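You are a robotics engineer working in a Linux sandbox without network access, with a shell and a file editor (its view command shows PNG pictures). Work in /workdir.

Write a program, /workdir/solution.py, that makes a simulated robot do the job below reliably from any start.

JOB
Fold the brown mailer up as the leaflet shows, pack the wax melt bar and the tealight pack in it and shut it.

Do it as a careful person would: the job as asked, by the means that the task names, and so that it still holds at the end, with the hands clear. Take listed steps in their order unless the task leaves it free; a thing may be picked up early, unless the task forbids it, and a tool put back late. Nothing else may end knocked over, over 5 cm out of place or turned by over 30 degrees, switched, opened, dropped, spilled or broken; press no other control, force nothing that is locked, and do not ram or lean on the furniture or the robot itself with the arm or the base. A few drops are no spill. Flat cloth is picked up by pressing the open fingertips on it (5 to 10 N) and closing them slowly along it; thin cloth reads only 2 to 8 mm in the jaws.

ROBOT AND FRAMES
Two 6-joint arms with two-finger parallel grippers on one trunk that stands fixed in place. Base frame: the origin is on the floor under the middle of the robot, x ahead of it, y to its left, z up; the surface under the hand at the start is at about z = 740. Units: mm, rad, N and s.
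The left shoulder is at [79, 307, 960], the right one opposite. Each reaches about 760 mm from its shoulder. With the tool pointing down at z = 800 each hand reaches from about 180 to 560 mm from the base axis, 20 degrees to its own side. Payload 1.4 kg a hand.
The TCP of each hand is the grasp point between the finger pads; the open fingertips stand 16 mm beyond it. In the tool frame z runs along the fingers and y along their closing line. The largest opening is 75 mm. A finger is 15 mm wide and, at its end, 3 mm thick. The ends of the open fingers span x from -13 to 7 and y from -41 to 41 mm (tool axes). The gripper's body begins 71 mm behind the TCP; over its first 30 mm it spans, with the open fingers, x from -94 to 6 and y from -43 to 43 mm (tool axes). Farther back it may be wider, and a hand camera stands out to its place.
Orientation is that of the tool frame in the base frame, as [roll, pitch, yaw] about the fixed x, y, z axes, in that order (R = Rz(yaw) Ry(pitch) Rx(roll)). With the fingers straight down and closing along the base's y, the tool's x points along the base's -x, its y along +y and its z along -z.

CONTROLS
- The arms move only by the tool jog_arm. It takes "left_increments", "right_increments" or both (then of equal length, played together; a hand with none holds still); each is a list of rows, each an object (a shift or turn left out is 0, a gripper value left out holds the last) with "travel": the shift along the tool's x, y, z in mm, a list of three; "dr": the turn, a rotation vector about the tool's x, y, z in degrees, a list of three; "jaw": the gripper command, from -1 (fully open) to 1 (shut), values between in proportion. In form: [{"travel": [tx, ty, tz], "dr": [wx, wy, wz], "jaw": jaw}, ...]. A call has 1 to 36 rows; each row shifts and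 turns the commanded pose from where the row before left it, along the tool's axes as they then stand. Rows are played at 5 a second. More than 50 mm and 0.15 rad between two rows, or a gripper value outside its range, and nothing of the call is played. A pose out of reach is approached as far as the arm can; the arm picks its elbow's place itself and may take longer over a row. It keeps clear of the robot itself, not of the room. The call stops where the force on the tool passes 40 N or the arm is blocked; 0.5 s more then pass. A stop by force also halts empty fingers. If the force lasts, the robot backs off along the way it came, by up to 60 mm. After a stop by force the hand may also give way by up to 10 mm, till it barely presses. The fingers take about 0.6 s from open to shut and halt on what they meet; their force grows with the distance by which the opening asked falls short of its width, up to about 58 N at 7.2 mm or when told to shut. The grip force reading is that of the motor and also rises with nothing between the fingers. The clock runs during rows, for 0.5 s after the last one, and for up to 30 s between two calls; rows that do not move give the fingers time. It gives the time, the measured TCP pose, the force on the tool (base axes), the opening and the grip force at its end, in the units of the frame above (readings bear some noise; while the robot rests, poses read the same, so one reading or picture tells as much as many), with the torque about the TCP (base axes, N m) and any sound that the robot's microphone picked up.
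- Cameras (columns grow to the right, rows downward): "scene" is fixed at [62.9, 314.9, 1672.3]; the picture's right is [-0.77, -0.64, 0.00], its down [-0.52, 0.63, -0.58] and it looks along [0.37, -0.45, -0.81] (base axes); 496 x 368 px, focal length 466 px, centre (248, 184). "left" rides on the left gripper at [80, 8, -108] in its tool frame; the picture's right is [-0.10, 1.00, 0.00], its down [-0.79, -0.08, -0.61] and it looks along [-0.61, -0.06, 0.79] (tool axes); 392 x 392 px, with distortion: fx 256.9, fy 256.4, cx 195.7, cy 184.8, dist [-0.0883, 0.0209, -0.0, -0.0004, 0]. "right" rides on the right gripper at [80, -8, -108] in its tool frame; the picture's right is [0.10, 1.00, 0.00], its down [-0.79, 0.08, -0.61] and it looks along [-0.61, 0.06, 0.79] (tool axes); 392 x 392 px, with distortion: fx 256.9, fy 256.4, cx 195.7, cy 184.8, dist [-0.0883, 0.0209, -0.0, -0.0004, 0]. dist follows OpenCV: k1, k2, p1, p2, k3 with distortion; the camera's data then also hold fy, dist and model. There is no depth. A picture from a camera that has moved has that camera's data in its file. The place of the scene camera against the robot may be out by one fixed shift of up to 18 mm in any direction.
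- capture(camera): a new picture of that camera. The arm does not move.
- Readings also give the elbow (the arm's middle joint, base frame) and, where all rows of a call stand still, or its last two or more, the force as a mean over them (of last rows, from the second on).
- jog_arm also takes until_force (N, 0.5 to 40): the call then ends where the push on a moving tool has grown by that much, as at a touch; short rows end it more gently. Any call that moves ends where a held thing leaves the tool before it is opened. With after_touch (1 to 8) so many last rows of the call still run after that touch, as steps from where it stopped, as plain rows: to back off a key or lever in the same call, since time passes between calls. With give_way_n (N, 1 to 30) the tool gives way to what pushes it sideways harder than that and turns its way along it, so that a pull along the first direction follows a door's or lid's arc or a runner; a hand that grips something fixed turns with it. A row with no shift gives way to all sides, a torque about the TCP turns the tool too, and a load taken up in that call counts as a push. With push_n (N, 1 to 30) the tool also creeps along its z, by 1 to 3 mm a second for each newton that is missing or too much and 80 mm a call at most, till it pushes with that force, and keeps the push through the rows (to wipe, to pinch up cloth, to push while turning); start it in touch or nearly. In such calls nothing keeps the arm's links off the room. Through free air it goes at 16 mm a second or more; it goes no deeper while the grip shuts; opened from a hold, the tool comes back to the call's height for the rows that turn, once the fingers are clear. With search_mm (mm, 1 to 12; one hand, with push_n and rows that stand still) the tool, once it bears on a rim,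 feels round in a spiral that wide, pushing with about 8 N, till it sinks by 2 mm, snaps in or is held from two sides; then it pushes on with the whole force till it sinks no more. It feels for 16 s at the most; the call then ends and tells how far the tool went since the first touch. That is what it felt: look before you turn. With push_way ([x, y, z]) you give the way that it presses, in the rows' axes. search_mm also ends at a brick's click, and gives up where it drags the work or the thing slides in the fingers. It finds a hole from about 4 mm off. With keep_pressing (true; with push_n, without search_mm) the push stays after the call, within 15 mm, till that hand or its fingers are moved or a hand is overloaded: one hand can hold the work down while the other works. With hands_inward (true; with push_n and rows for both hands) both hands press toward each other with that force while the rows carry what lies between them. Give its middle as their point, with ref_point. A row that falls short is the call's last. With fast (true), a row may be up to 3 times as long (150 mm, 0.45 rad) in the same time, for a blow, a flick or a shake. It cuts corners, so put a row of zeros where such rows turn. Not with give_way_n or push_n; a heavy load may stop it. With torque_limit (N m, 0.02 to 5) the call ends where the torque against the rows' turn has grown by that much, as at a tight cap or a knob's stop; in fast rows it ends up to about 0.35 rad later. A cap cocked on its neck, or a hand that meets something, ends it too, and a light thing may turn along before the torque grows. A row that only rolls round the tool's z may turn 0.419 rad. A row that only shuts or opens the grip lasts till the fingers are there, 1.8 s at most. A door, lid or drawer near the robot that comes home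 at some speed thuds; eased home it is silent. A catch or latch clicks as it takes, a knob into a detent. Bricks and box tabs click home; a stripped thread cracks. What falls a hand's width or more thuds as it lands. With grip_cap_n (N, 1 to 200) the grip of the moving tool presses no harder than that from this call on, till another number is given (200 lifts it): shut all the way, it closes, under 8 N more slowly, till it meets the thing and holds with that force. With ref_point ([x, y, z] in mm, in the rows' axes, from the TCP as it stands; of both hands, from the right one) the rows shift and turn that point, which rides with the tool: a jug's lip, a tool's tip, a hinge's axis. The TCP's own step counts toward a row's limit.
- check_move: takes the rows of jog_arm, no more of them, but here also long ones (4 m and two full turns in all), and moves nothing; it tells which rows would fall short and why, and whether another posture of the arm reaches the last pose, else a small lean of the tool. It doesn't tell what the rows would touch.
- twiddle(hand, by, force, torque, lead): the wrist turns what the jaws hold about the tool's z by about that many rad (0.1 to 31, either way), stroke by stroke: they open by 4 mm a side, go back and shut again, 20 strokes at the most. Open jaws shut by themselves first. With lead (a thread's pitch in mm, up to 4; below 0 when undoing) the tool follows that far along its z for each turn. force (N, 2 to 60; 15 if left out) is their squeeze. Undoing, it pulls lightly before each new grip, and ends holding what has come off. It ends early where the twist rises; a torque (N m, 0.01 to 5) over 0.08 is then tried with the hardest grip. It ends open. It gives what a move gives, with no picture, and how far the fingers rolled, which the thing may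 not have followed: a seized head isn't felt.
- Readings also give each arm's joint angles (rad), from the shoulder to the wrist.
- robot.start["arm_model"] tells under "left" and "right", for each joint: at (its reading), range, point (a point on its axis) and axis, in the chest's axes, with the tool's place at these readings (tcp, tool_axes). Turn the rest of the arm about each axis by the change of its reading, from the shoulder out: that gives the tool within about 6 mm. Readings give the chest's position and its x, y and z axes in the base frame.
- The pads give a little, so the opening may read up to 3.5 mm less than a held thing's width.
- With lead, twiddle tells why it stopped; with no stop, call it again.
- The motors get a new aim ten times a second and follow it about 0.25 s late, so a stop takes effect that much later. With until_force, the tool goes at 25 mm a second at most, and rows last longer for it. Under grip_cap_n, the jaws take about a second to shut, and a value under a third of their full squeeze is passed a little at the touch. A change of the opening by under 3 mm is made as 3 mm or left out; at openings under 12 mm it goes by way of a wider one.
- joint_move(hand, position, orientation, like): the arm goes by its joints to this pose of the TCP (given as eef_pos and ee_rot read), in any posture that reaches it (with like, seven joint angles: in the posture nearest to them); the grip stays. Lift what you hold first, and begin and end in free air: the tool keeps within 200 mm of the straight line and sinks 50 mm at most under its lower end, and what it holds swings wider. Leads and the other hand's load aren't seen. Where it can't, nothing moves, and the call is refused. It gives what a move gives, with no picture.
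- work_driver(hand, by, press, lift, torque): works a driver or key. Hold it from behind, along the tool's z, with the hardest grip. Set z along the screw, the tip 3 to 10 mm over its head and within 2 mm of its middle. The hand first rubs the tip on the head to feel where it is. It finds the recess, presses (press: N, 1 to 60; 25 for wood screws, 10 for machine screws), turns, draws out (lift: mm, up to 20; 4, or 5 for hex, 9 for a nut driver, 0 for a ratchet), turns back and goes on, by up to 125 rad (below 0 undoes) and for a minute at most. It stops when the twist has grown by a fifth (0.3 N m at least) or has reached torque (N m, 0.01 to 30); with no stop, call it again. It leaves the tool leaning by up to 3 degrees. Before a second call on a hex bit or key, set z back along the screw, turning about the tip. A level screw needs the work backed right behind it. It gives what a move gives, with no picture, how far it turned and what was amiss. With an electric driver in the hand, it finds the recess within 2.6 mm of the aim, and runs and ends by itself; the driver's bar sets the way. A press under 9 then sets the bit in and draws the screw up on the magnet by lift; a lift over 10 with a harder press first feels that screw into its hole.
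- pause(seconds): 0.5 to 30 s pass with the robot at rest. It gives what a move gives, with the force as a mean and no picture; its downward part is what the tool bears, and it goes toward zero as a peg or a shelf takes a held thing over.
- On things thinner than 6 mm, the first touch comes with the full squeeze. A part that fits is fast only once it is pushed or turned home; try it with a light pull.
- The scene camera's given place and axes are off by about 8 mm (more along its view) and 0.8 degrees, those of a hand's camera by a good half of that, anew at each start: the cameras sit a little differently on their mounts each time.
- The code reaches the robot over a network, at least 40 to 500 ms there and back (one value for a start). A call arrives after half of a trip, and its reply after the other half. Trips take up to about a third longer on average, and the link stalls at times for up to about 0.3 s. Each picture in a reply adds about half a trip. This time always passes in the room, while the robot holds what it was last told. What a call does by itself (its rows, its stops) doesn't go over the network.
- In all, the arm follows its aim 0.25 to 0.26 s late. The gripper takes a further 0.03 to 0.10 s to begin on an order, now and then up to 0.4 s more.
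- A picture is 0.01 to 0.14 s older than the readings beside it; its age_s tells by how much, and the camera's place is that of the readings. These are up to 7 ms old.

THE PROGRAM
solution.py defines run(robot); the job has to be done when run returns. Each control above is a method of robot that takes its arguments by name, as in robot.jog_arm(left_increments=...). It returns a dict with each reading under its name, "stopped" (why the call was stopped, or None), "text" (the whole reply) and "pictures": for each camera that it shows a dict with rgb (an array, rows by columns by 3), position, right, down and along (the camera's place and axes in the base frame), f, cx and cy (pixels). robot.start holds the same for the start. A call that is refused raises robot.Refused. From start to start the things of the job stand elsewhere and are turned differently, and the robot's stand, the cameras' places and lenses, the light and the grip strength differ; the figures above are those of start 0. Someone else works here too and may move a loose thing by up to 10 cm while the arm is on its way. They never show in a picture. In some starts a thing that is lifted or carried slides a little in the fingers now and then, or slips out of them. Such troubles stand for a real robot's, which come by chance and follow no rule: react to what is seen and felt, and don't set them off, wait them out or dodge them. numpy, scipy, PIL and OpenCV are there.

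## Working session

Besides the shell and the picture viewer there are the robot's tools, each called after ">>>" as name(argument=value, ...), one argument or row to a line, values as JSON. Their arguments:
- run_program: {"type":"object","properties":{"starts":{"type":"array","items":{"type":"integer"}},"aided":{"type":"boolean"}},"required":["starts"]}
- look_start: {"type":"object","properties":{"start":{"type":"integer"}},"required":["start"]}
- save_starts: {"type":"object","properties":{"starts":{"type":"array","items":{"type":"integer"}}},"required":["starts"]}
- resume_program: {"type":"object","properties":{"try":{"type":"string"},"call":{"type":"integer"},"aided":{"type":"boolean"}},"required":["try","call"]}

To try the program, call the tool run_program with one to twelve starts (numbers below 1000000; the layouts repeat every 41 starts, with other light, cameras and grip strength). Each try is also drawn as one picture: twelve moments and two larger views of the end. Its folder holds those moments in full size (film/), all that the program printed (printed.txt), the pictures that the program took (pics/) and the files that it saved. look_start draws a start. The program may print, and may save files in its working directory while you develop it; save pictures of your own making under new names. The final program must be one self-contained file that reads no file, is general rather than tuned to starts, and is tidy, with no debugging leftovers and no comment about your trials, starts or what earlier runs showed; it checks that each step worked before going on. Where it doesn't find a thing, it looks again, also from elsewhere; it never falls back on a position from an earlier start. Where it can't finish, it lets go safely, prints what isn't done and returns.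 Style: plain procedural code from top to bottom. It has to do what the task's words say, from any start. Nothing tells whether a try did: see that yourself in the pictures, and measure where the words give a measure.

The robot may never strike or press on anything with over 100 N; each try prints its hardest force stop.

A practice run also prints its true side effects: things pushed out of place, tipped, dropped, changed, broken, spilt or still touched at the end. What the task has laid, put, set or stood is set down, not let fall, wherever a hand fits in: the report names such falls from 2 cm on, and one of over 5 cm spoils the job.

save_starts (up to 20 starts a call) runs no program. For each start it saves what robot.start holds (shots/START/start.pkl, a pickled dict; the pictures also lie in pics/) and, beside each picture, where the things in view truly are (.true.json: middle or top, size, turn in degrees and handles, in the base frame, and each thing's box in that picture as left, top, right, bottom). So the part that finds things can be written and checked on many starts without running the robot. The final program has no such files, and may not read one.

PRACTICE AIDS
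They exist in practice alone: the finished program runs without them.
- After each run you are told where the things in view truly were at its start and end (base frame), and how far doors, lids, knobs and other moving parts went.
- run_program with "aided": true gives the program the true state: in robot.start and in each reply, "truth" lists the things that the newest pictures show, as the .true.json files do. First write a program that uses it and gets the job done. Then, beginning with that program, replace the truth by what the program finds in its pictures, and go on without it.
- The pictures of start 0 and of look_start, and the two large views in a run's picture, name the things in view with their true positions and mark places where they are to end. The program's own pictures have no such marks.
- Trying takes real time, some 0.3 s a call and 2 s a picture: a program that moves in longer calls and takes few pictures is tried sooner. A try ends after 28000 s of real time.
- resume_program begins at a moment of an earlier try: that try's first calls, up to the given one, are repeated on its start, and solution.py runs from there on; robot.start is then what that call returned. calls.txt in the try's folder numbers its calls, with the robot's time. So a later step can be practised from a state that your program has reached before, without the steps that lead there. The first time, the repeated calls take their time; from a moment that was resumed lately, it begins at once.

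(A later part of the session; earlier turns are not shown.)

```bash
cd /workdir; cat dev/job.py
```

```text
# ---------------------------------------------------------------- places on the mailer
# The mailer's frame has its origin under the middle of the base, y toward the lid and z up.

def place(point, along, edge, force=(0, 0, 0), opening=None, side="right"):
    """A waypoint given in the mailer's frame; for the left hand x is mirrored."""
    flip = vec(SIGN[side], 1, 1)
    return way(state.box @ tool(flip * point, flip * along, flip * edge), state.box[:3, :3] @ (flip * force), opening)


def where(side):
    return apply(invert(state.box), tip(side)[:3, 3])


def slope(degrees, end=BACK):
    """The direction up a front or back wall that stands at this angle."""
    return vec(0, end * cosd(degrees), sind(degrees))


def on_wall(x, degrees, radius, end):
    return vec(x, end * HALF_DEPTH, 1.5) + radius * slope(degrees, end)


def swung(side, pose, point, axis, degrees):
    """The pose turned about a line of the mailer's frame."""
    flip = vec(SIGN[side], 1, 1)
    hinge = state.box @ frame(origin=flip * point)
    return hinge @ frame(about(flip * axis, SIGN[side] * degrees)) @ invert(hinge) @ pose


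def above(pose, height):
    return frame(origin=(0, 0, height)) @ pose


def both(make):
    return {side: make(side) for side in SIDES}


def hold_down(side, y, elevation, end, force=16):
    """Press the flat card onto the table with shut fingers."""
    point, along = vec(0, y, 3), -slope(elevation, end)
    move(speed=160, **{side: place(point - 70 * along, along, -EX, opening=0)})
    move(rest=1, **{side: way(touch(side, place(point, along, -EX).pose), -force * EZ)})


def ease_off(side):
    """Let the push of a hand die away where it stands."""
    state.arms[side].goal = read_joints(side)
    move(rest=2, **{side: goal(side)})


def back_off(side, distance, opening=None):
    ease_off(side)
    pose = goal(side)
    move(speed=140, options=dict(grip_cap_n=200),
         **{side: [way(pose, opening=opening)] * (1 if opening is None else 3) + [pose @ frame(origin=(0, 0, -distance))]})
    state.arms[side].grip = None
    anchor(side)


def shut(cap, **hands):
    """Shut the fingers with at most this force, and wait till they have met what lies between them."""
    for _ in range(5):
        before = both(opening_of)
        move(rest=4, options=dict(grip_cap_n=cap), **{side: way(pose, opening=0) for side, pose in hands.items()})
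        if all(opening_of(side) < 3 or before[side] - opening_of(side) < 1 for side in hands):
            return


def pinch(grip, cap=200, **hands):
    """Shut the fingers on a wall of the mailer."""
    shut(cap, **{side: point.pose for side, point in hands.items()})
    for side in hands:
        state.arms[side].grip = grip
        if not 1.0 < opening_of(side) < 12:
            print('  opening', opening_of(side))
            raise Trouble(f"the {side} hand missed the {grip}")


def check(name, least):
    if state.angles[name] < least:
        raise Trouble(f"the {name} panel does not stay folded")


def is_placed(target, mm, degrees):
    return np.linalg.norm((target - state.box)[:2, 3]) < mm and abs(wrap(heading(state.box) - heading(target))) < degrees


def free_middle(left, right):
    """The y nearest to the robot's middle that leaves this much room to the items on either side."""
    low, high = state.items["tealight pack"][1, 3] + 60 + right, state.items["wax melt bar"][1, 3] - 50 - left
    return np.clip(np.clip(0, low, high) if low < high else (low + high) / 2, -125, 80)


# ---------------------------------------------------------------- the flat blank, with its lid to the left

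def slide_blank(target):
    """One stroke: both hands press on the flat blank and slide it toward `target`; they go farther, as they slip."""
    middle, press = vec(0, 60, 0), 12
    swing = np.clip(1.35 * wrap(heading(target) - heading(state.box)), -50, 50)
    shift = 1.15 * (apply(target, middle) - apply(state.box, middle))

    def blank(share):
        centre = apply(state.box, middle) + share * shift
        return flat_pose(*centre[:2], heading(state.box) + share * swing) @ frame(origin=-middle)

    def choose_spot(side):
        spots = np.array([(x, y, 3) for x in range(-195, 196, 10) for y in range(-85, 251, 10)
                          if abs(x) <= 55 or abs(y) <= 25], float)
        tracks = np.array([apply(blank(share), spots) for share in (0, 0.5, 1)])
        reach = np.linalg.norm((tracks - state.arms[side].points[0])[..., :2], axis=2)
        awkward = np.maximum(345 - tracks[..., 0], reach - 500).clip(0).max(0)
        outward = -SIGN[side] * (tracks - apply(blank(0.5), middle))[..., 1].mean(0)
        return spots[np.argmax(np.minimum(outward, 170) - 5 * awkward)]

    def hand(side, share, height=0, force=(0, 0, 0)):
        return way(tool(apply(blank(share), grips[side]) + height * EZ, vec(0.15, 0.35 * SIGN[side], -1), -EX), force, 0)

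    grips = both(choose_spot)
    move(speed=200, **both(lambda side: [hand(side, 0, 70), hand(side, 0, 12)]))
    move(speed=35, rest=1, **both(lambda side: hand(side, 0, -4)))
    grips = both(lambda side: apply(invert(blank(0)), tip(side)[:3, 3]))
    paths = both(lambda side: [hand(side, 0, 0, -press * EZ)] * 2)
    for side in SIDES:
        for share in np.linspace(0.25, 1, 4):
            along = unit(apply(blank(share), grips[side]) - apply(blank(share - 0.25), grips[side]))
            paths[side].append(hand(side, share, 0, press * (0.45 * along - EZ)))
    with suppress(Trouble):
        move(speed=150, rest=1, **paths)
    for side in SIDES:
        state.arms[side].goal = read_joints(side)
    move(speed=200, **both(lambda side: [goal(side), goal(side), above(goal(side), 140)]))
    anchor(*SIDES)
    expect(box=blank(0.75), mm=25, degrees=12)


def bring_blank():
    """Slide the blank to where both hands reach it, with room for a finger beyond the tuck flap."""
    target = flat_pose(WORK_X, free_middle(232, 230) - 75, 3)
    limits = WORK_X + 10, max(state.items["wax melt bar"][1, 3] - 75, target[1, 3] + FLAP_TIP + 10)
    for _ in range(10):
        if is_placed(target, 18, 7) and (apply(state.box, FLAP_TIP * EY)[:2] < limits).all():
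            return
        slide_blank(target)
        look()
    raise Trouble("the blank does not slide to where both hands reach it")


def lift_edge(push, top):
    """Push on the tuck flap's edge with one open finger of the left hand and carry it up by friction."""
    gap, lean = 60, 8
    lengths = vec(WALL, LID, FLAP)

    def finger(y, z, degrees, force=(0, 0, 0)):
        return place(vec(0, y, z) + gap / 2 * slope(degrees, FRONT), -slope(90 - degrees), -EX, force, gap)

    def contact():
        return (where("left") - gap / 2 * slope(lean, FRONT))[1:]

    edge = HALF_DEPTH + lengths.sum()
    move(speed=160, left=[finger(edge + 12, max(contact()[1], 40), lean), finger(edge + 11, 20, lean)])
    touch("left", finger(edge + 10, 0, lean).pose, depth=4)
    y, z = contact()
    move(speed=20, rest=1, left=[finger(y, z, lean, (0, -force, -3)) for force in np.linspace(0, 8, 5)])
    move(speed=20, left=finger(contact()[0], z, lean, (0, -push, -2)))
    y, path = contact()[0] - lengths.sum(), []
    for root in np.arange(1.5, top + 0.1, 1.5):
        bends = np.cumsum([root, 1.15 * root, 0.4 * min(root, 16)])
        point = vec(y + lengths @ cosd(bends), z + lengths @ sind(bends))
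        path.append(finger(*point, lean + bends[2], -push * slope(bends[2]) + (0.8 + root / 12) * slope(bends[2] + 90)))
    move(speed=60, rest=top // 3, left=path)
    move(speed=150, left=finger(*point + vec(32, 0), lean + bends[2]))


def lift_lid():
    """Bend the lid up a little, so that a finger can get under it."""
    move(speed=160, right=place(vec(0, -40, 100), -slope(56, FRONT), -EX, opening=0),
         left=place(vec(0, 255, 130), -slope(82), -EX, opening=60))
    look()
    hold_down("right", -6, 56, FRONT)
    for attempt in range(4):
        lift_edge(5 + attempt, 9)
        lift_edge(7.5 + attempt, 21)
        expect(mm=3, degrees=2, back=(4, 4), lid=(4, 4), flap=(2, 3))
        look()
        if corner("flap", (0, FLAP_TIP))[2] > 10:
            return
    raise Trouble("the lid does not come off the table")


def low_finger(point, elevation, end, force):
    """Shut fingers from the front or the back; far beyond the lid the wrist swings in, clear of what stands beside the work."""
    swing = about(EZ, np.interp(point[1], (200, 260), (0, 24)))
    return place(point, -swing @ slope(elevation, end), -swing @ EX, force, 0)


def scoop(radius, degrees, end, force=0.0):
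    """Shut fingers that come from behind the lid, at a place measured from the front or back crease."""
    point = vec(0, end * HALF_DEPTH, 1.5) + radius * slope(degrees)
    return low_finger(point, np.interp(point[2], (5, 40), (42, 35)), BACK, force * slope(degrees + 90))


def reach_under(panel, edge, depth=14):
    """Slip the left fingertips between the table and the raised edge of the lid or its flap."""
    low = np.degrees(np.clip(0.35 * corner(panel, (0, HALF_DEPTH + edge))[2] - 1, 2, 7) / edge)
    move(speed=140, left=[scoop(edge + 55, 20, BACK), scoop(edge + 35, 7, BACK), scoop(edge + 20, low, BACK)])
    move(speed=50, left=scoop(edge - depth, low, BACK))


def bend_wall(side, end, start, peak, hold, beyond=0.0, radius=47):
    """Push a wall or the tuck flap over from outside and keep it there while the crease sets."""
    def finger(degrees, force=0.0):
        point = on_wall(0, degrees, radius, end) - 5 * slope(degrees + 90, end) + beyond * EY
        return low_finger(point, 42 if degrees < 40 else 38, end, force * slope(degrees + 90, end))

    force = peak / 25
    move(speed=70, **{side: [finger(a, force * a / peak) for a in np.linspace(start, peak, 8)]})
    for _ in range(2):
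        behind = (goal(side) - tip(side))[:3, 3] @ state.box[:3, :3] @ slope(peak + 90, end)
        force += np.clip(0.25 * behind, -3, 3)
        move(rest=2 * hold, **{side: finger(peak, force)})
    peek('peak')
    move(speed=80, **{side: [finger(a) for a in np.linspace(peak - 10, 45, 6)]})


def crease_flap():
    if state.angles["flap"] > 50:
        return
    bring_blank()
    lift_lid()
    reach_under("flap", WALL + LID + FLAP, 18)
    back_off("right", 40)
    hold_down("right", 178, 48, FRONT, 14)
    bend_wall("left", BACK, 14, 122, 3, WALL + LID, 42)
    back_off("right", 90)
    back_off("left", 90)
    expect(mm=5, degrees=3, back=(3, 3), lid=(2, 3), flap=(65, 15))
    look()
    check("flap", 50)


def start_front_crease():
    """With the front wall held on the table, swing the rest of the blank up about the front crease."""
    if state.angles["front"] > 18:
        return
    hold_down("right", -78, 50, FRONT)
    reach_under("lid", WALL + LID)
    move(speed=120, rest=8, left=[scoop(radius, degrees, FRONT, 1.5) for radius, degrees in
                                  ((245, 10), (240, 22), (230, 35), (220, 50), (215, 65), (212, 78), (210, 88))])
    peek('peak')
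    move(speed=140, left=[scoop(215, 65, FRONT), scoop(225, 45, FRONT), scoop(250, 22, FRONT), scoop(340, 14, FRONT)])
    move(speed=30, right=[goal("right"), place(on_wall(0, 50, 30, FRONT) + 4 * EZ, -slope(60, FRONT), -EX)])
    move(speed=140, right=[place(vec(0, -85, 85), -slope(60, FRONT), -EX), place(vec(0, -150, 80), -slope(45, FRONT), -EX)],
         left=[place(vec(0, 300, 200), -slope(50), -EX), place(vec(0, 70, 170), -slope(75), -EX)])
    expect(mm=10, degrees=6, tilt=(12, 8), front=(35, 15), back=(3, 5), lid=(3, 4))
    look()
    check("front", 18)


def raise_front_wall():
    """The front wall has to stay nearly upright by itself, or its ears stand too high for the side walls."""
    for peak in (155, 165, 175):
        start_front_crease()
        hold_down("left", 30, 64, BACK)
        move(speed=100, right=[place(vec(0, -135, 20), -slope(42, FRONT), -EX, opening=0),
                               place(vec(0, -100, 8), -slope(42, FRONT), -EX)])
        bend_wall("right", FRONT, 25, peak, 8)
        back_off("left", 150)
        back_off("right", 70)
        expect(mm=6, degrees=4, tilt=(11, 6), front=(83, 8), back=(3, 5), **{side + " front ear": (-6, 6) for side in SIDES})
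        look()
        if state.angles["front"] > 80.5:
            return
    check("front", 76)


def raise_back_wall():
    if state.angles["back"] > 45:
        return
    move(speed=160, right=[place(vec(0, -110, 130), -slope(55, FRONT), -EX), place(vec(0, -35, 100), -slope(70, FRONT), -EX)],
         left=[place(vec(0, 220, 230), -slope(50), -EX), place(vec(0, 300, 130), -slope(35), -EX)])
    hold_down("right", 0, 71, FRONT)
    expect(mm=3, degrees=2, front=(None, 5))
    look()
    reach_under("lid", WALL + LID)
    move(speed=100, left=[scoop(145, degrees, BACK, 1) for degrees in (12, 24, 36, 48)]
         + [scoop(120, 56, BACK, 1.5), scoop(90, 62, BACK, 2), scoop(76, 32, BACK, 1), scoop(50, 50, BACK, 1.5)])
    bend_wall("left", BACK, 60, 108, 3)
    back_off("right", 130)
    move(speed=160, left=[scoop(170, 25, BACK), scoop(260, 40, BACK)])
    expect(mm=8, degrees=5, front=(None, 5), back=(59, 10), lid=(8, 10), flap=(None, 5))
    look()
    check("back", 45)


# ---------------------------------------------------------------- turning the lid away from the robot

def front_pinch(side, radius, lean, opening=None):
    """Fingers astride the front wall, leaning toward their own side."""
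    degrees = state.angles["front"]
    along = -cosd(lean) * slope(degrees, FRONT) - sind(lean) * EX
    return place(on_wall(48 if lean else 35, degrees, radius, FRONT), along, EX if lean else -EX, opening=opening, side=side)


def hold_front(side, lean=30):
    if state.arms[side].grip == "front wall":
        return
    move(speed=150, **{side: [front_pinch(side, 135, lean, 40), front_pinch(side, 95, lean)]})
    look()
    move(speed=70, rest=1, **{side: [front_pinch(side, 75, lean), front_pinch(side, 38, lean)]})
    pinch("front wall", **{side: front_pinch(side, 38, lean)})


def carry_box(side, y, degrees=-90, x=WORK_X):
    """Slide the pinched mailer to another place on the table."""
    target = flat_pose(x, y, degrees)
    if is_placed(target, 12, 5):
        return
    grip = invert(state.box) @ goal(side)
    raised = frame(origin=(0, 0, 3))
    move(speed=90, **{side: [raised @ blend(state.box, target, share) @ grip for share in np.linspace(0, 1, 7)]
                      + [target @ grip]})
    expect(box=target, mm=10, degrees=6, front=(None, 3))


def turn_mailer():
    if heading(state.box) < -50:
        return
    note_items(state.views + [take_view("scene")])
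    hold_front("right", 0)
    middle = free_middle(250, 250)
    move(speed=200, left=tool(vec(330, middle + 330, 960), vec(0.2, -0.2, -1), -EX))
    carry_box("right", middle, -62)
    back_off("right", 70, 40)
    move(speed=200, right=tool(vec(330, middle - 260, 900), vec(0.2, 0.4, -1), -EX))
    look()


# ---------------------------------------------------------------- ears and side walls
< truncated lines 340-680 >
...tem(name)
    move(speed=100, rest=1, **{side: [above(grasp, 50), grasp]})
    shut(14, **{side: grasp})
    check_grip(side, name)
    state.tried.add(name)
    move(speed=130, **{side: above(grasp, 90)})
    check_grip(side, name)


def slip_of(side, name):
    """By how much the held item has slid along the mailer's width beyond what the walls allow."""
    middle = (tip(side) @ invert(leaning(np.eye(4))))[:3, 3]
    score, found = find_item(state.views[SIDES.index(side)], name, middle[2] - TABLE_Z - 9)
    slip = np.clip((found[:3, 3] - middle) @ state.box[:3, 0], -45, 45) if score > 0.55 else 0.0
    room = 68 - ITEMS[name][0] / 2
    print('  slip', round(score, 2), round(slip, 1))
    return slip - np.clip(slip, -room, room)


def set_down(side, name, x, floor):
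    move(speed=60, rest=1, **{side: in_box(side, x, 0, floor - 1)})
    check_grip(side, name)
    show(side, 'down')
    move(rest=2, **{side: way(goal(side), opening=52)})
    state.arms[side].grip = None
    move(speed=100, options=dict(grip_cap_n=200), **{side: in_box(side, x, 0, 90)})


def carry_in(side, name, floor):
    fly(speed=160, **{side: in_box(side, 190 * SIGN[side], 0, 95)})
    check_grip(side, name)
    move(speed=120, **{side: in_box(side, 30 * SIGN[side], 0, 95)})
    look()
    check_grip(side, name)
    x = -slip_of(side, name)
    move(speed=60, **{side: [in_box(side, x, 0, 85), in_box(side, x, 0, 65)]})
    set_down(side, name, x, floor)


def shift_packed(side, name, floor, offset, x):
    """Take an item again where it lies in the mailer, and set it down at x."""
    start = np.clip(offset, (-35, -6), (35, 6))
    move(speed=80, rest=1, **{side: [way(in_box(side, *start, 90), opening=58), in_box(side, *start, 65),
                                     in_box(side, *start, floor + 1)]})
    shut(14, **{side: goal(side)})
    check_grip(side, name)
    x += start[0] - offset[0]
    move(speed=40, **{side: [in_box(side, *start, floor + 8), in_box(side, x, 0, floor + 8)]})
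    set_down(side, name, x, floor)


def pack(side, name, floor, middle, slack):
    """Lay an item in the middle of the mailer, so that the lid's wings pass on both sides of it."""
    if state.arms[side].grip != name and (name not in state.tried or find_packed(side, name, floor) is None):
        pick_up(side, name)
    if state.arms[side].grip == name:
        carry_in(side, name, floor)
    for _ in range(6):
        offset = find_packed(side, name, floor)
        if offset is None:
            break
        if abs(offset[0] - middle) < slack:
            return fly(**{side: beside(side)})
        shift_packed(side, name, floor, offset, middle)
    raise Trouble(f"the {name} does not lie in the middle of the mailer")


def pack_wax():
    pack("left", "wax melt bar", 3, 3, 8)


def pack_tealights():
    pack("right", "tealight pack", 21, 4, 3)


# ---------------------------------------------------------------- wings, tuck flap and lid

SHUT, TUCKED, SPRUNG = {"lid": 91, "flap": 88}, {"lid": 78, "flap": 99}, {"lid": 44, "flap": 68}


def wing_corner(side, x, off, gap=50, force=0, swing=6):
    """The front fingertip on the wing's outer face, the other one behind the lid."""
    return lid_finger(side, (x, 42 + 0.35 * (x - 56), off), state.angles["lid"], 21, swing, gap, -force * EX)


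def expect_wing(side, angle, doubt):
    expect(mm=4, degrees=2, lid=(None, 3), **{side + " lid wing": (angle, doubt)})


def crease_wings():
    """Each hand pinches a wing; they turn them in one after the other, as the arms would meet otherwise."""
    fly(**both(lambda side: at_wing(side, 110)))
    move(speed=100, **both(lambda side: at_wing(side, 85)))
    look()
    move(speed=70, **both(lambda side: [at_wing(side, 70), at_wing(side, 30)]))
    pinch("wing", 12, **both(lambda side: at_wing(side, 30)))
    expect(box=flat_pose(WORK_X, np.clip(state.box[1, 3], -50, 50), -90), mm=6, degrees=3)
    for left, right in (((45,) * 6, (45, 60, 75, 90, 102, 112)),
                        ((45, 50, 60, 75, 90, 102, 112), (98, 84, 70, 58, 52, 52, 52)),
                        ((100,), (58,))):
        move(speed=100, rest=2, left=[wing_pinch("left", a) for a in left], right=[wing_pinch("right", a) for a in right])
    expect_wing("left", 100, 5)


def leave_wing(side):
    move(speed=110, options=dict(grip_cap_n=200),
         **{side: [wing_pinch(side, 58, gap=30)] * 3
            + [wing_pinch(side, 56, 85, 30), wing_pinch(side, 30, 90, 50), wing_corner(side, 140, 29)]})
    expect_wing(side, 57, 6)


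def clamp_wings(*sides):
    """Push wings in from outside and clamp them nearly flat on the lid; a hand that has none to push holds against that."""
    def stage(speed, *stages, rest=0):
        holders = {side: [way(goal(side), -force * SIGN[side] * state.box[:3, 0]) for *_, force, _ in stages] for side in SIDES}
        move(speed=speed, rest=rest, **holders | {side: [wing_corner(side, *values) for values in stages] for side in sides})

    look()
    stage(50, (125, 30, 50, 0, 6), (100, 30, 50, 0, 6), (86, 30, 50, 1, 6), (76, 30, 50, 2, 6), (67, 30, 50, 2.5, 6))
    stage(35, (58, 28, 38, 2, 4), (52, 18, 25, 1, 2))
    stage(20, (52, 13, 14, 0, 0), rest=8)
    peek('clamped')
    for side in sides:
        state.arms[side].grip = "wing"
        expect_wing(side, 159, 5)


def release_wing(side):
    """Slide straight back before opening wide, or the wing wedges between the pads as it springs back."""
    ease_off(side)
    stages = (0, 14), (0, 17), (0, 20), (0, 20), (13, 24), (26, 30), (36, 32)
    move(speed=25, options=dict(grip_cap_n=200),
         **{side: [way(goal(side) @ frame(origin=(0, 0, -back)), opening=gap) for back, gap in stages]})
    move(speed=100, **{side: wing_corner(side, 140, 29)})
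    state.arms[side].grip = None
    expect_wing(side, 98, 7)
    look()
    check(side + " lid wing", 80)


def bend_lid_forward():
    """The left hand turns the clamped lid over the box, so that it stays leaning forward."""
    pinch("wing", 20, left=way(goal("left")))
    held, lid = goal("left"), state.angles["lid"]
    move(speed=90, rest=12, left=[swung("left", held, on_lid(0, 0), EX, a - lid) for a in np.linspace(lid, 62, 8)])
    peek('forward')
    target = flat_pose(WORK_X - 10, np.clip(state.box[1, 3], -40, 40), -90)
    move(speed=70, left=[blend(state.box, target, share) @ invert(state.box) @ swung("left", held, on_lid(0, 0), EX, a - lid)
                         for a, share in ((44, 0.3), (26, 1))])
    expect(box=target, mm=10, degrees=4, lid=(26, 5), flap=(None, 4))


def fold_wings():
    """A wing that has been pressed flat stays past upright, and so goes inside the side wall."""
    if state.angles["lid"] > 10:
        return
    look()
    centre_box()
    if min(state.angles[side + " lid wing"] for side in SIDES) < 80:
        crease_wings()
        leave_wing("right")
        clamp_wings("right")
        move(speed=100, left=[wing_pinch("left", a) for a in (84, 70, 58)])
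        leave_wing("left")
        clamp_wings("left")
    else:
        fly(**both(lambda side: wing_corner(side, 150, 30)))
        clamp_wings(*SIDES)
    release_wing("right")
    move(speed=150, right=lid_finger("right", (190, 100, 50), state.angles["lid"], 30, 12))
    bend_lid_forward()
    release_wing("left")


def on_lid(lid, up, off=0.0):
    return on_wall(0, 90, WALL, BACK) + up * slope(90 + lid) + off * slope(lid)


def backstop(behind, away=0, force=0):
    """The left fingertips behind the back wall."""
    return place(vec(0, 59 + behind, 44) + away * vec(0.75, 0.15, 0.6), -vec(0.75, 0.3, 0.6), -EY, -force * EY, 0, "left")


def fingers_across(front, rear, force):
    """The right hand's open fingers, one behind the other, with their tips at these points."""
    down = np.cross(unit(rear - front), EX)
    return place((front + rear) / 2 - 3 * down, cosd(30) * down - sind(30) * EX, EX, force, np.linalg.norm(rear - front) + 2)


def over_ridge(lid, flap, height=0, push=0, down=0, radius=38):
    """One fingertip on the tuck flap and the other on the lid; the push points at the lid's crease."""
    front = on_lid(lid, LID) + radius * slope(90 + lid + flap) + 1.5 * slope(lid + flap)
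    behind = np.sqrt(48 ** 2 - (radius * sind(flap)) ** 2) - radius * cosd(flap)
    return fingers_across(front + height * EZ, on_lid(lid, LID - behind, 1.5) + height * EZ,
                          push * unit(on_lid(0, 0) - front) - down * EZ)


def over_lid(lid, up, off=1.5, force=0):
    """The rear fingertip on the lid, the front one out beyond the flap."""
    return fingers_across(on_lid(lid, up, off) + vec(0, -62, 6), on_lid(lid, up, off), -force * EZ)


def back_box():
    """Set the left fingertips against the back wall, so that the box cannot slide away."""
    nearer = np.clip(state.box[0, 3] - WORK_X + 4, 4, 30)
    move(speed=70, left=[backstop(0, 100), backstop(14), backstop(-nearer)])
    expect(box=state.box @ frame(origin=-nearer * EY), mm=5, degrees=3)
    move(speed=70, right=over_ridge(state.angles["lid"], state.angles["flap"], 25))
    look()


def squeeze_flap():
    """Bend the tuck flap in so far that its edge passes behind the front wall. Gives the push that this takes."""
    lid, flap, push, held = state.angles["lid"], state.angles["flap"], 3.0, goal("left")
    move(speed=40, right=over_ridge(lid, flap))
    shares = np.linspace(0.2, 1, 5)
    for enough in (112, 108, 101, 95):
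        move(speed=40, rest=3, left=[way(held, -0.6 * push * share * state.box[:3, 1]) for share in shares],
             right=[over_ridge(lid + (42 - lid) * np.sqrt(share), flap + (115 - flap) * share, 0, push * share)
                    for share in shares])
        expect(mm=2, degrees=1, lid=(44, 6), flap=(108, 12))
        look()
        show('right'); show('left')
        if state.angles["flap"] > enough:
            return push
        push, shares = push + min(0.16 * (117 - state.angles["flap"]), 2), [1]
    raise Trouble("the tuck flap does not bend in")


def tuck_flap():
    """Bring the lid down with the flap squeezed in; once that is well behind the front wall, its friction holds the lid."""
    push = squeeze_flap()
    path = (50, 58, 65, 70)
    for down in (2.5, 5, 7):
        move(speed=30, rest=2, right=[over_ridge(lid, 115, 0, push, down * (lid - 42) / 28) for lid in path])
        expect(mm=3, degrees=2, lid=(68, 6), flap=(112, 6))
        look()
        show('right'); show('left')
        path = path[-1:]
        if state.angles["lid"] > 66:
            break
    move(speed=40, left=goal("left"), rest=2,
         right=[over_ridge(75, 104, 0, 0, down + 1, 25), over_lid(80, 56, force=6), over_lid(83, 58, force=9)])
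    peek('tucked')
    move(speed=80, right=over_lid(78, 60, 45))
    expect(mm=6, degrees=3, lid=(84, 7), flap=(94, 6))
    look(TUCKED, SPRUNG)
    check("lid", 60)


def look_at_lid():
    fly(left=backstop(-85, 170), right=lid_finger("right", (190, 100, 50), 0, 30, 12))
    look(SHUT, TUCKED, SPRUNG)


def press_lid():
    move(speed=60, right=[over_lid(state.angles["lid"], 82, 20), over_lid(state.angles["lid"], 82)])
    move(speed=10, rest=12, right=[over_lid(min(84 + force, 91), 82, force=force) for force in range(1, 10)])
    peek('pressed')
    move(speed=60, right=[over_lid(90, 82, 4), over_lid(90, 82, 90)])
    expect(mm=6, degrees=3, lid=(91, 4), flap=(88, 4))


def shut_lid():
    """A lid that stays far down has its flap behind the front wall."""
    look_at_lid()
    fly(right=over_ridge(state.angles["lid"], state.angles["flap"], 60))
    look()
    if state.angles["lid"] < 60:
        back_box()
        tuck_flap()
        move(speed=80, left=[backstop(12), backstop(0, 100)])
    press_lid()
    look_at_lid()
    check("lid", 85)


# ---------------------------------------------------------------- the whole job

def overlook(y=170):
    fly(**both(lambda side: way(tool(vec(320, -SIGN[side] * y, 950), -EZ, -EX), opening=75)))


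def calibrate():
    """Learn how the hands' cameras sit."""
    note_items([take_view(camera, picture) for camera, picture in state.robot.start["pictures"].items()])
    clearness = dict.fromkeys(SIDES, 0.0)
    for y in (170, 300, 420):
        overlook(y)
        for side in SIDES:
            score, mount = find_mount(side, take_view(side).picture)
            print('  mount', side, round(score, 2))
            if score > clearness[side]:
                clearness[side], state.arms[side].mount = score, mount
        if min(clearness.values()) > 0.8:
            return


def survey():
    """Find the blank and the items."""
    for y in (170, 300, 420):
        overlook(y)
        views = [take_view(camera) for camera in ("scene", *SIDES)]
        found = search(views, state.belief)
        if quality(found) > SURE:
            settle(views, found)
        note_items(views)
        if state.views and len(state.items) == len(ITEMS):
            return
    raise Trouble("the blank and both items are not to be found")


def withdraw(side):
    """Let go of the mailer and draw the hand back the way it points, as far as the trunk allows, then up."""
    arm, pose = state.arms[side], goal(side)
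    if pose[2, 3] > TABLE_Z + 190:
        return
    if arm.grip not in ITEMS:
        room = (apply(pose, (0, 0, -200))[0] - 190) / max(pose[0, 2], 0.1)
        with suppress(Trouble):
            back_off(side, np.clip(room, 40, 130), np.clip(opening_of(side) + 14, 36, 75) if opening_of(side) > 1 else None)
        pose, arm.grip = goal(side), None
    point = np.maximum(pose[:3, 3] - 40 * SIGN[side] * EY * (arm.grip is None), (330, -600, TABLE_Z + 200))
    with suppress(Trouble):
        move(speed=140, **{side: frame(pose[:3, :3], point)})


def stand_clear():
    for side in sorted(SIDES, key=lambda side: (state.arms[side].grip is not None, -goal(side)[2, 3])):
        withdraw(side)
    for side in SIDES:
        if state.arms[side].grip not in ITEMS:
            move(options=dict(grip_cap_n=200), **{side: goal(side)})
            fly(**{side: way(tool(vec(320, -SIGN[side] * 200, 950), -EZ, -EX), opening=75)})


def recover():
    """After a mishap: take the hands away and see how things stand."""
    stand_clear()
    expect(tilt=(state.belief.mean[TILT], 3), **{name: (0.6 * angle, 8) for name, angle in state.angles.items() if angle > 120})
    if state.views:
        look_anew()
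        if not state.tried:
            note_items(state.views)


def put_back(side):
    """Set a held item down where it was taken."""
    grasp = leaning(grasp_of(side, state.items[state.arms[side].grip]))
    fly(speed=160, **{side: above(grasp, 90)})
    move(speed=80, rest=1, **{side: grasp})
    move(rest=3, **{side: way(grasp, opening=60)})
    state.arms[side].grip = None


STEPS = [calibrate, survey, crease_flap, start_front_crease, raise_front_wall, raise_back_wall, turn_mailer, fold_right_ears,
         fold_left_ears, raise_left_side, close_left_side, close_right_side, pack_wax, pack_tealights, fold_wings, shut_lid]
```

```bash
cd /workdir; sed -n 338,684p dev/job.py
```

```text
# ---------------------------------------------------------------- ears and side walls

def side_finger(side, point, elevation, lean=25, force=(0, 0, 0), gap=0):
    """The inner fingertip of a hand that comes from its own side, leaning away from the lid."""
    down = vec(-cosd(elevation), 0, -sind(elevation))
    middle = vec(*point) + gap / 2 * vec(sind(elevation), 0, -cosd(elevation))
    return place(middle, cosd(lean) * down + sind(lean) * EY, -EY, force, gap, side)


def beside(side):
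    return side_finger(side, (190, -80, 150), 42, 10)


def facing_ears(side, end):
    return side_finger(side, (190, -55, 100), 45, 14) if end == FRONT else side_finger(side, (190, -20, 100), 45)


def push_ear(side, end, peak):
    name = "front" if end == FRONT else "back"
    if state.angles[f"{side} {name} ear"] > 68:
        return

    def finger(degrees, radius=36, force=0.0):
        inward = slope(state.angles[name] + 90, end)
        out, ahead = cosd(degrees) * EX + sind(degrees) * inward, cosd(degrees) * inward - sind(degrees) * EX
        point = on_wall(84.9, state.angles[name], 30, end) + radius * out - 5 * ahead
        return side_finger(side, point, 32, 20 + 10 * end, -force * EX)

    rest = np.clip(state.angles[f"{side} {name} ear"], -20, 0)
    move(speed=150, **{side: [finger(rest - 10, 85), finger(rest - 16, 50), finger(rest - 20)]})
    move(speed=50, rest=30, **{side: [finger(a, force=max(0, a - 30) / 60) for a in np.linspace(rest, peak, 8)]})
    peek('peak')
    move(speed=90, **{side: [finger(a) for a in np.linspace(peak - 15, 50, 4)] + [finger(30, 80), facing_ears(side, end)]})
    expect(mm=4, degrees=3, **{name: (None, 5), f"{side} {name} ear": (83, 15)})
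    look()
    check(f"{side} {name} ear", 68)


def fold_ears(side):
    holder = OTHER[side]
    move(speed=150, rest=2, **{holder: way(goal(holder), -14 * EZ), side: facing_ears(side, FRONT)})
    look()
    push_ear(side, FRONT, 143)
    push_ear(side, BACK, 148)


def fold_right_ears():
    hold_front("left")
    carry_box("left", free_middle(250, 250))
    fold_ears("right")
    move(speed=150, right=side_finger("right", (150, -30, 140), 70))


def fold_left_ears():
    hold_front("right")
    if state.arms["left"].grip:
        back_off("left", 90, 40)
    expect(mm=4, degrees=3, front=(None, 5))
    fold_ears("left")


def raise_side(side):
    """The other hand tips the mailer, so that this one gets under the side wall and can push it up."""
    if state.angles[side + " outer"] > 35:
        return
    holder = OTHER[side]
    held = goal(holder)
    move(speed=120, **{holder: [way(held, -3 * EZ), way(swung(side, held, vec(-88, 0, 0), EY, -9), -3 * EZ)],
                       side: [side_finger(side, (250, 0, 75), 40), side_finger(side, (243, 0, 40), 40)]})
    peek('tipped')
    move(speed=70, **{side: [side_finger(side, (236, 0, 16), 40), side_finger(side, (203, 0, 16), 40)]})
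    move(speed=60, **{holder: [way(held), way(held, -14 * EZ)], side: side_finger(side, (195, 0, 30), 38)})
    move(speed=80, **{side: [side_finger(side, (160, 0, 45), 35), side_finger(side, (120, 0, 48), 35)]})
    move(speed=60, rest=10, **{side: side_finger(side, (92, 0, 48), 35, force=-2 * EX)})
    move(speed=100, **{side: [side_finger(side, (130, 0, 40), 35), side_finger(side, (200, 0, 50), 35)]})
    expect(mm=6, degrees=4, front=(None, 5), back=(None, 4),
           **{side + " outer": (50, 15), side + " top": (2, 4), side + " inner": (2, 4)})
    look()
    check(side + " outer", 35)


def raise_left_side():
    hold_front("right")
    raise_side("left")
    move(speed=150, left=side_finger("left", (290, 0, 110), 45))
    carry_box("right", free_middle(180, 250), x=WORK_X - 20)
    held, angle = goal("right"), state.angles["front"]
    hinge = on_wall(0, 0, 0, FRONT)
    move(speed=40, rest=5, right=way(swung("right", held, hinge, EX, angle - 95), -10 * EZ))
    move(speed=40, right=swung("right", held, hinge, EX, angle - 87))
    back_off("right", 90, 40)
    expect(mm=8, degrees=5, front=(85, 4))
    look()


def ear_pinch(wall, back=0, force=(0, 0, 0), opening=None):
    """The right hand's fingers astride the right back ear."""
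    point = on_wall(88, wall, 34, BACK) + 22 * slope(wall + 90) + back * slope(wall + 65)
    return place(point, -slope(wall + 54), -EY, force, opening)


def lid_finger(side, point, lid, elevation, swing=0, gap=0, push=(0, 0, 0)):
    """The front fingertip at (across, up the lid, off its inner face); the hand comes from its own side."""
    axes = np.stack([EX, slope(90 + lid), slope(180 + lid)], 1)
    back = vec(cosd(elevation) * cosd(swing), sind(elevation), cosd(elevation) * sind(swing))
    middle = vec(*point) - gap / 2 * vec(-sind(swing), 0, cosd(swing))
    return place(on_wall(0, 90, WALL, BACK) + axes @ middle, -axes @ back, -axes[:, 1], axes @ push, gap, side)


def wing_pinch(side, wing, radius=30, gap=0, lid=None):
    """Fingers astride a wing of the lid that stands at this angle."""
    swing = max(wing, 16)
    point = (vec(77 + radius * cosd(wing), 50 + 0.3 * (radius - 30), radius * sind(wing))
             + gap / 2 * vec(-sind(swing), 0, cosd(swing)))
    return lid_finger(side, point, state.angles["back"] - 90 + state.angles["lid"] if lid is None else lid, 14, swing, gap)


def at_wing(side, radius):
    return wing_pinch(side, state.angles[side + " lid wing"], radius, 56)


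def bend_lid_back():
    """The left hand twists the lid back by its wing, out of the way of the hands."""
    if state.angles["lid"] < -24:
        return
    move(speed=150, left=[at_wing("left", 125), at_wing("left", 90)])
    look()
    move(speed=80, left=[at_wing("left", 70), at_wing("left", 24)])
    pinch("wing", left=wing_pinch("left", 16, 24))
    move(speed=70, rest=10, left=[wing_pinch("left", 30, 24, lid=a) for a in np.linspace(state.angles["lid"], -70, 6)])
    peek('lid back')
    move(speed=90, left=[wing_pinch("left", 22, 24, lid=a) for a in (-55, -40)])
    back_off("left", 80, 40)
    move(speed=150, left=[side_finger("left", (240, 0, 120), 35), side_finger("left", (205, 0, 55), 35)])
    expect(mm=6, degrees=4, back=(85, 6), lid=(-36, 8), **{"left lid wing": (15, 8)})
    look()
    if state.angles["lid"] > -24:
        raise Trouble("the lid does not stay bent back")


def square_back_wall():
    """The right hand takes the back wall by its ear and holds it upright."""
    wall = state.angles["back"]
    move(speed=150, right=[ear_pinch(wall, 110, opening=40), ear_pinch(wall, 60)])
    look()
    wall = state.angles["back"]
    move(speed=60, rest=1, right=[ear_pinch(wall, 45), ear_pinch(wall)])
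    pinch("back ear", right=ear_pinch(wall))
    command = 88
    move(speed=50, rest=2, right=[ear_pinch(a, 0, -3 * k * EZ) for k, a in enumerate(np.linspace(wall, command, 5))])
    expect(mm=6, degrees=4, tilt=(1, 3), back=(87, 8), **{"right back ear": (88, 4)})
    look()
    check("back", 75)
    bend_lid_back()
    move(speed=150, left=side_finger("left", (205, 0, 55), 35))
    for _ in range(4):
        if abs(state.angles["back"] - 87.5) < 3.5:
            return
        command += np.clip(0.8 * (87.5 - state.angles["back"]), -8, 8)
        move(speed=50, rest=2, right=ear_pinch(command, 0, -12 * EZ))
        expect(mm=4, degrees=3, back=(87.5, 5))
        look()
    raise Trouble("the back wall cannot be held upright")


def straddle(side, inner, outer, down=0):
    """Open fingers with their tips at two places (x, z) of the side wall's cross-section."""
    across = vec(*outer) - inner
    elevation = 90 + np.degrees(np.arctan2(across[1], across[0]))
    return side_finger(side, (inner[0], -4, inner[1]), elevation, 25, -down * EZ, np.linalg.norm(across))


def astride(side, z, gap, down=0):
    return side_finger(side, (85 - gap / 2, -4, z), 90, 25, -down * EZ, gap)


def roll_side(side):
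    """One finger keeps the outer wall upright while the other rolls the inner wall over the ears."""
    move(speed=70, **{side: [side_finger(side, (130, 0, 48), 35), side_finger(side, (102, 0, 48), 35)]})
    move(speed=80, **{side: [side_finger(side, (108, 0, 70), 35, gap=20), side_finger(side, (112, 0, 100), 35, gap=60),
                             straddle(side, (60, 106), (102, 44))]})
    move(speed=50, **{side: straddle(side, (36, 70), (96, 38), 1)})
    move(speed=40, **{side: [straddle(side, (38, 42), (93, 28), 2), straddle(side, (50, 22), (92, 17), 2),
                             straddle(side, (58, 14), (91, 13))]})
    peek('rolled')


def seat_side(side, clicks):
    """Squeeze the double wall and rock it, so that the tab sweeps across its slot. Gives the x of the wall's middle."""
    move(speed=30, rest=5, options=dict(grip_cap_n=200), **{side: astride(side, 17, 0)})
    ease_off(side)
    grip, pivot = goal(side), vec(abs(where(side)[0]), 0, 45)

    def rocked(degrees, down=0, gap=0):
        return way(swung(side, grip, pivot, EY, degrees), -down * EZ, gap)

    for down in (0, 13, 16):
        if state.clicks == clicks:
            move(rest=1, **{side: rocked(0, gap=14)})
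            move(rest=5, options=dict(grip_cap_n=10), **{side: rocked(6)})
            move(speed=4, rest=2, **{side: [rocked(6, down), rocked(-1, down)]})
            move(rest=1, **{side: rocked(0)})
            peek('rocked %d' % down)
    move(rest=1, options=dict(grip_cap_n=200), **{side: astride(side, 24, 28)})
    return pivot[0]


def press_side(side, middle, clicks):
    """Press on the inner edge of the double wall's top, so that the tab goes all the way into its slot."""
    def finger(x, z, down=0):
        return side_finger(side, (x, -4, z), 90, 25, -down * EZ)

    move(speed=100, **{side: astride(side, 85, 28)})
    for x in middle - vec(2.5, -0.5, 5.5):
        move(speed=60, rest=2, **{side: [finger(x, 85), finger(x, 74)]})
        move(speed=20, rest=4, **{side: [finger(x, 64), finger(x, 62, 9), finger(x, 60, 18)]})
        show(side, 'pressed')
        slid_off = where(side)[2] < 52
        move(speed=80, **{side: [finger(x, 64), finger(x, 85)]})
        if state.clicks > clicks and not slid_off:
            break
    move(speed=60, **{side: astride(side, 85, 28)})


def close_side(side):
    parts = {"outer": (89.6, 1), "top": (87, 5), "inner": (92, 5), "front ear": (89.5, 1), "back ear": (89.5, 1)}
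    parts = {f"{side} {part}": angle for part, angle in parts.items()}
    clicks = state.clicks
    try:
        roll_side(side)
        press_side(side, seat_side(side, clicks), clicks)
    finally:
        expect(mm=5, degrees=3, front=(88, 3), back=(88, 3), **parts)
        if state.clicks > clicks:
            state.locked |= {"front", "back", *parts}
    if state.clicks == clicks:
        raise Trouble(f"the {side} side wall does not click home")


def close_left_side():
    if "left outer" not in state.locked:
        square_back_wall()
        close_side("left")


def hold_side(side):
    """Take the mailer by a finished side wall."""
    if not state.arms[OTHER[side]].grip:
        move(speed=150, **{side: astride(side, 110, 36)})
        look()
    move(speed=70, **{side: astride(side, 30, 28)})
    pinch("side wall", **{side: astride(side, 30, 0)})


def close_right_side():
    if "right outer" in state.locked:
        return
    hold_side("left")
    if state.arms["right"].grip:
        back_off("right", 90, 40)
    fly(right=side_finger("right", (200, -30, 140), 50))
    carry_box("left", free_middle(180, 250))
    move(rest=1, left=way(goal("left"), -12 * EZ))
    look()
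    raise_side("right")
    close_side("right")
    move(speed=120, right=[astride("right", 100, 30), beside("right")])
    ease_off("left")
    centre_box()


def centre_box():
    """Bring the open box to where both hands reach all of it."""
    y = free_middle(180, 180)
    if not is_placed(flat_pose(WORK_X, y, -90), 20, 7):
        if not state.arms["left"].grip:
            hold_side("left")
        carry_box("left", y)
    if state.arms["left"].grip:
        back_off("left", 80, 34)
        fly(left=beside("left"))
        look()


# ---------------------------------------------------------------- packing

def leaning(pose):
    """The grip on an item: a little off its middle, and leaning the way of the camera."""
    return pose @ frame(about(EY, -14), (10, 0, 0))


def grasp_of(side, item):
    """Of the two ways to take an item across its width, the one with the camera on the outer side if the wrist allows."""
    outward = item[:3, 0] * np.sign(-SIGN[side] * item[1, 0] + 1e-9)
    choices = [tool(item[:3, 3] + 7 * EZ, -EZ, way_round * outward) for way_round in (1, -1)]
    return choices[int(abs(posture(side, choices[0])[0][5]) > 1.8)]


def locate(side, name):
    """Look down on an item until it shows clearly under the hand, else look along the table. Gives the grasp for it."""
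    places = [flat_pose(x, -SIGN[side] * y, 90) for y in (330, 450, 210) for x in (440, 330)]
    guess = state.items[name]
    for _ in range(10):
        grasp = grasp_of(side, guess)
        fly(**{side: way(above(grasp, 125), opening=72)})
        score, found = find_item(take_view(side), name)
        if score > 0.75:
            state.items[name], swing = found, wrap(2 * (heading(found) - heading(guess))) / 2
            if np.linalg.norm((found - guess)[:2, 3]) < 30 and abs(swing) < 12:
                return frame(about(EZ, swing) @ grasp[:3, :3], found[:3, 3] + 7 * EZ)
        elif score < 0.4:
            score, found = find_item(take_view("scene"), name)
            if score < 0.62 or np.linalg.norm((found - guess)[:2, 3]) < 30:
                found, places = places[0], places[1:] + places[:1]
        guess = found
    raise Trouble(f"the {name} is not to be found")


def in_box(side, x, y, height):
    """The grip on an item whose underside is at this place in the mailer."""
    return leaning(place(vec(SIGN[side] * x, y, height + 7), -EZ, EX, side=side).pose)


def find_packed(side, name, floor):
    """Look into the mailer from above. Gives the item's place in it, or None."""
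    fly(**{side: place(vec(15, 0, 120), -EZ, EX, opening=72, side=side)})
    look()
    score, found = find_item(state.views[SIDES.index(side)], name, floor + ITEMS[name][2] / 2)
    offset = (invert(state.box) @ found)[:2, 3] if score > 0.4 else vec(99, 99)
    report_packed(name, score, offset)
    return offset if (abs(offset) < (60, 35)).all() else None


def check_grip(side, name):
    state.arms[side].grip = name if 34 < opening_of(side) < 48 else None
    if not state.arms[side].grip:
        raise Trouble(f"the {name} is not between the fingers")


def pick_up(side, name):
    grasp = leaning(locate(side, name))
    report_item(name)
    move(speed=100, rest=1, **{side: [above(grasp, 50), grasp]})
    shut(14, **{side: grasp})
    check_grip(side, name)
    state.tried.add(name)
```

```bash
cd /workdir; cat dev/final.py; cat dev/strip.py; cat dev/B dev/X
```

```text
def carry_out(step):
    for attempt in range(4):
        try:
            if attempt:
                recover()
            step()
            return True
        except (Trouble, state.robot.Refused) as trouble:
            print(f"{step.__name__}: {trouble}")
    return False


def run(robot):
    set_up(robot)
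    start_tracking()
    remaining = list(STEPS)
    while remaining and carry_out(remaining[0]):
        remaining.pop(0)
    for side in SIDES:
        if state.arms[side].grip in ITEMS:
            with suppress(Trouble, robot.Refused):
                withdraw(side)
                put_back(side)
    with suppress(Trouble, robot.Refused):
        stand_clear()
    if remaining:
        print("Not done: " + ", ".join(step.__name__.replace("_", " ") for step in remaining))
    else:
        print("The mailer is folded, packed and shut.")
import re
text=''.join(open('/workdir/dev/'+f).read() for f in ('motion.py','model.py','see.py','track.py','job.py'))
out=[]
for line in text.split('\n'):
    s=line.strip()
    if re.match(r"(peek|show|report|report_item|report_packed|print)\(",s) or "print('IK'" in s: continue
    out.append(line)
text='\n'.join(out).replace("q, miss, lean = inverse(side, blend(start, point.pose, share), arm.goal, arm.error)","q = inverse(side, blend(start, point.pose, share), arm.goal, arm.error)[0]")
head='"""Fold the mailer, pack the wax melt bar and the tealight pack in it, and shut it."""\n'
text=re.sub(r"\n+# -{20}", "\n\n\n# "+"-"*20, head+text+open('/workdir/dev/final.py').read())
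open('/workdir/solution.py','w').write(text)
compile(open('/workdir/solution.py').read(),'s','exec')
#!/bin/bash
cd /workdir/dev; ./b.sh "$@" motion.py model.py see.py track.py dbg.py job.py loop.py; python3 -m pyflakes ../solution.py 2>/dev/null | head; python3 -c "compile(open('../solution.py').read(),'s','exec')"
#!/bin/bash
cd /workdir/dev; ./b.sh -r "$1" "$2" motion.py model.py see.py track.py dbg.py job.py exp.py loop.py; python3 -c "compile(open('../solution.py').read(),'s','exec')"
```

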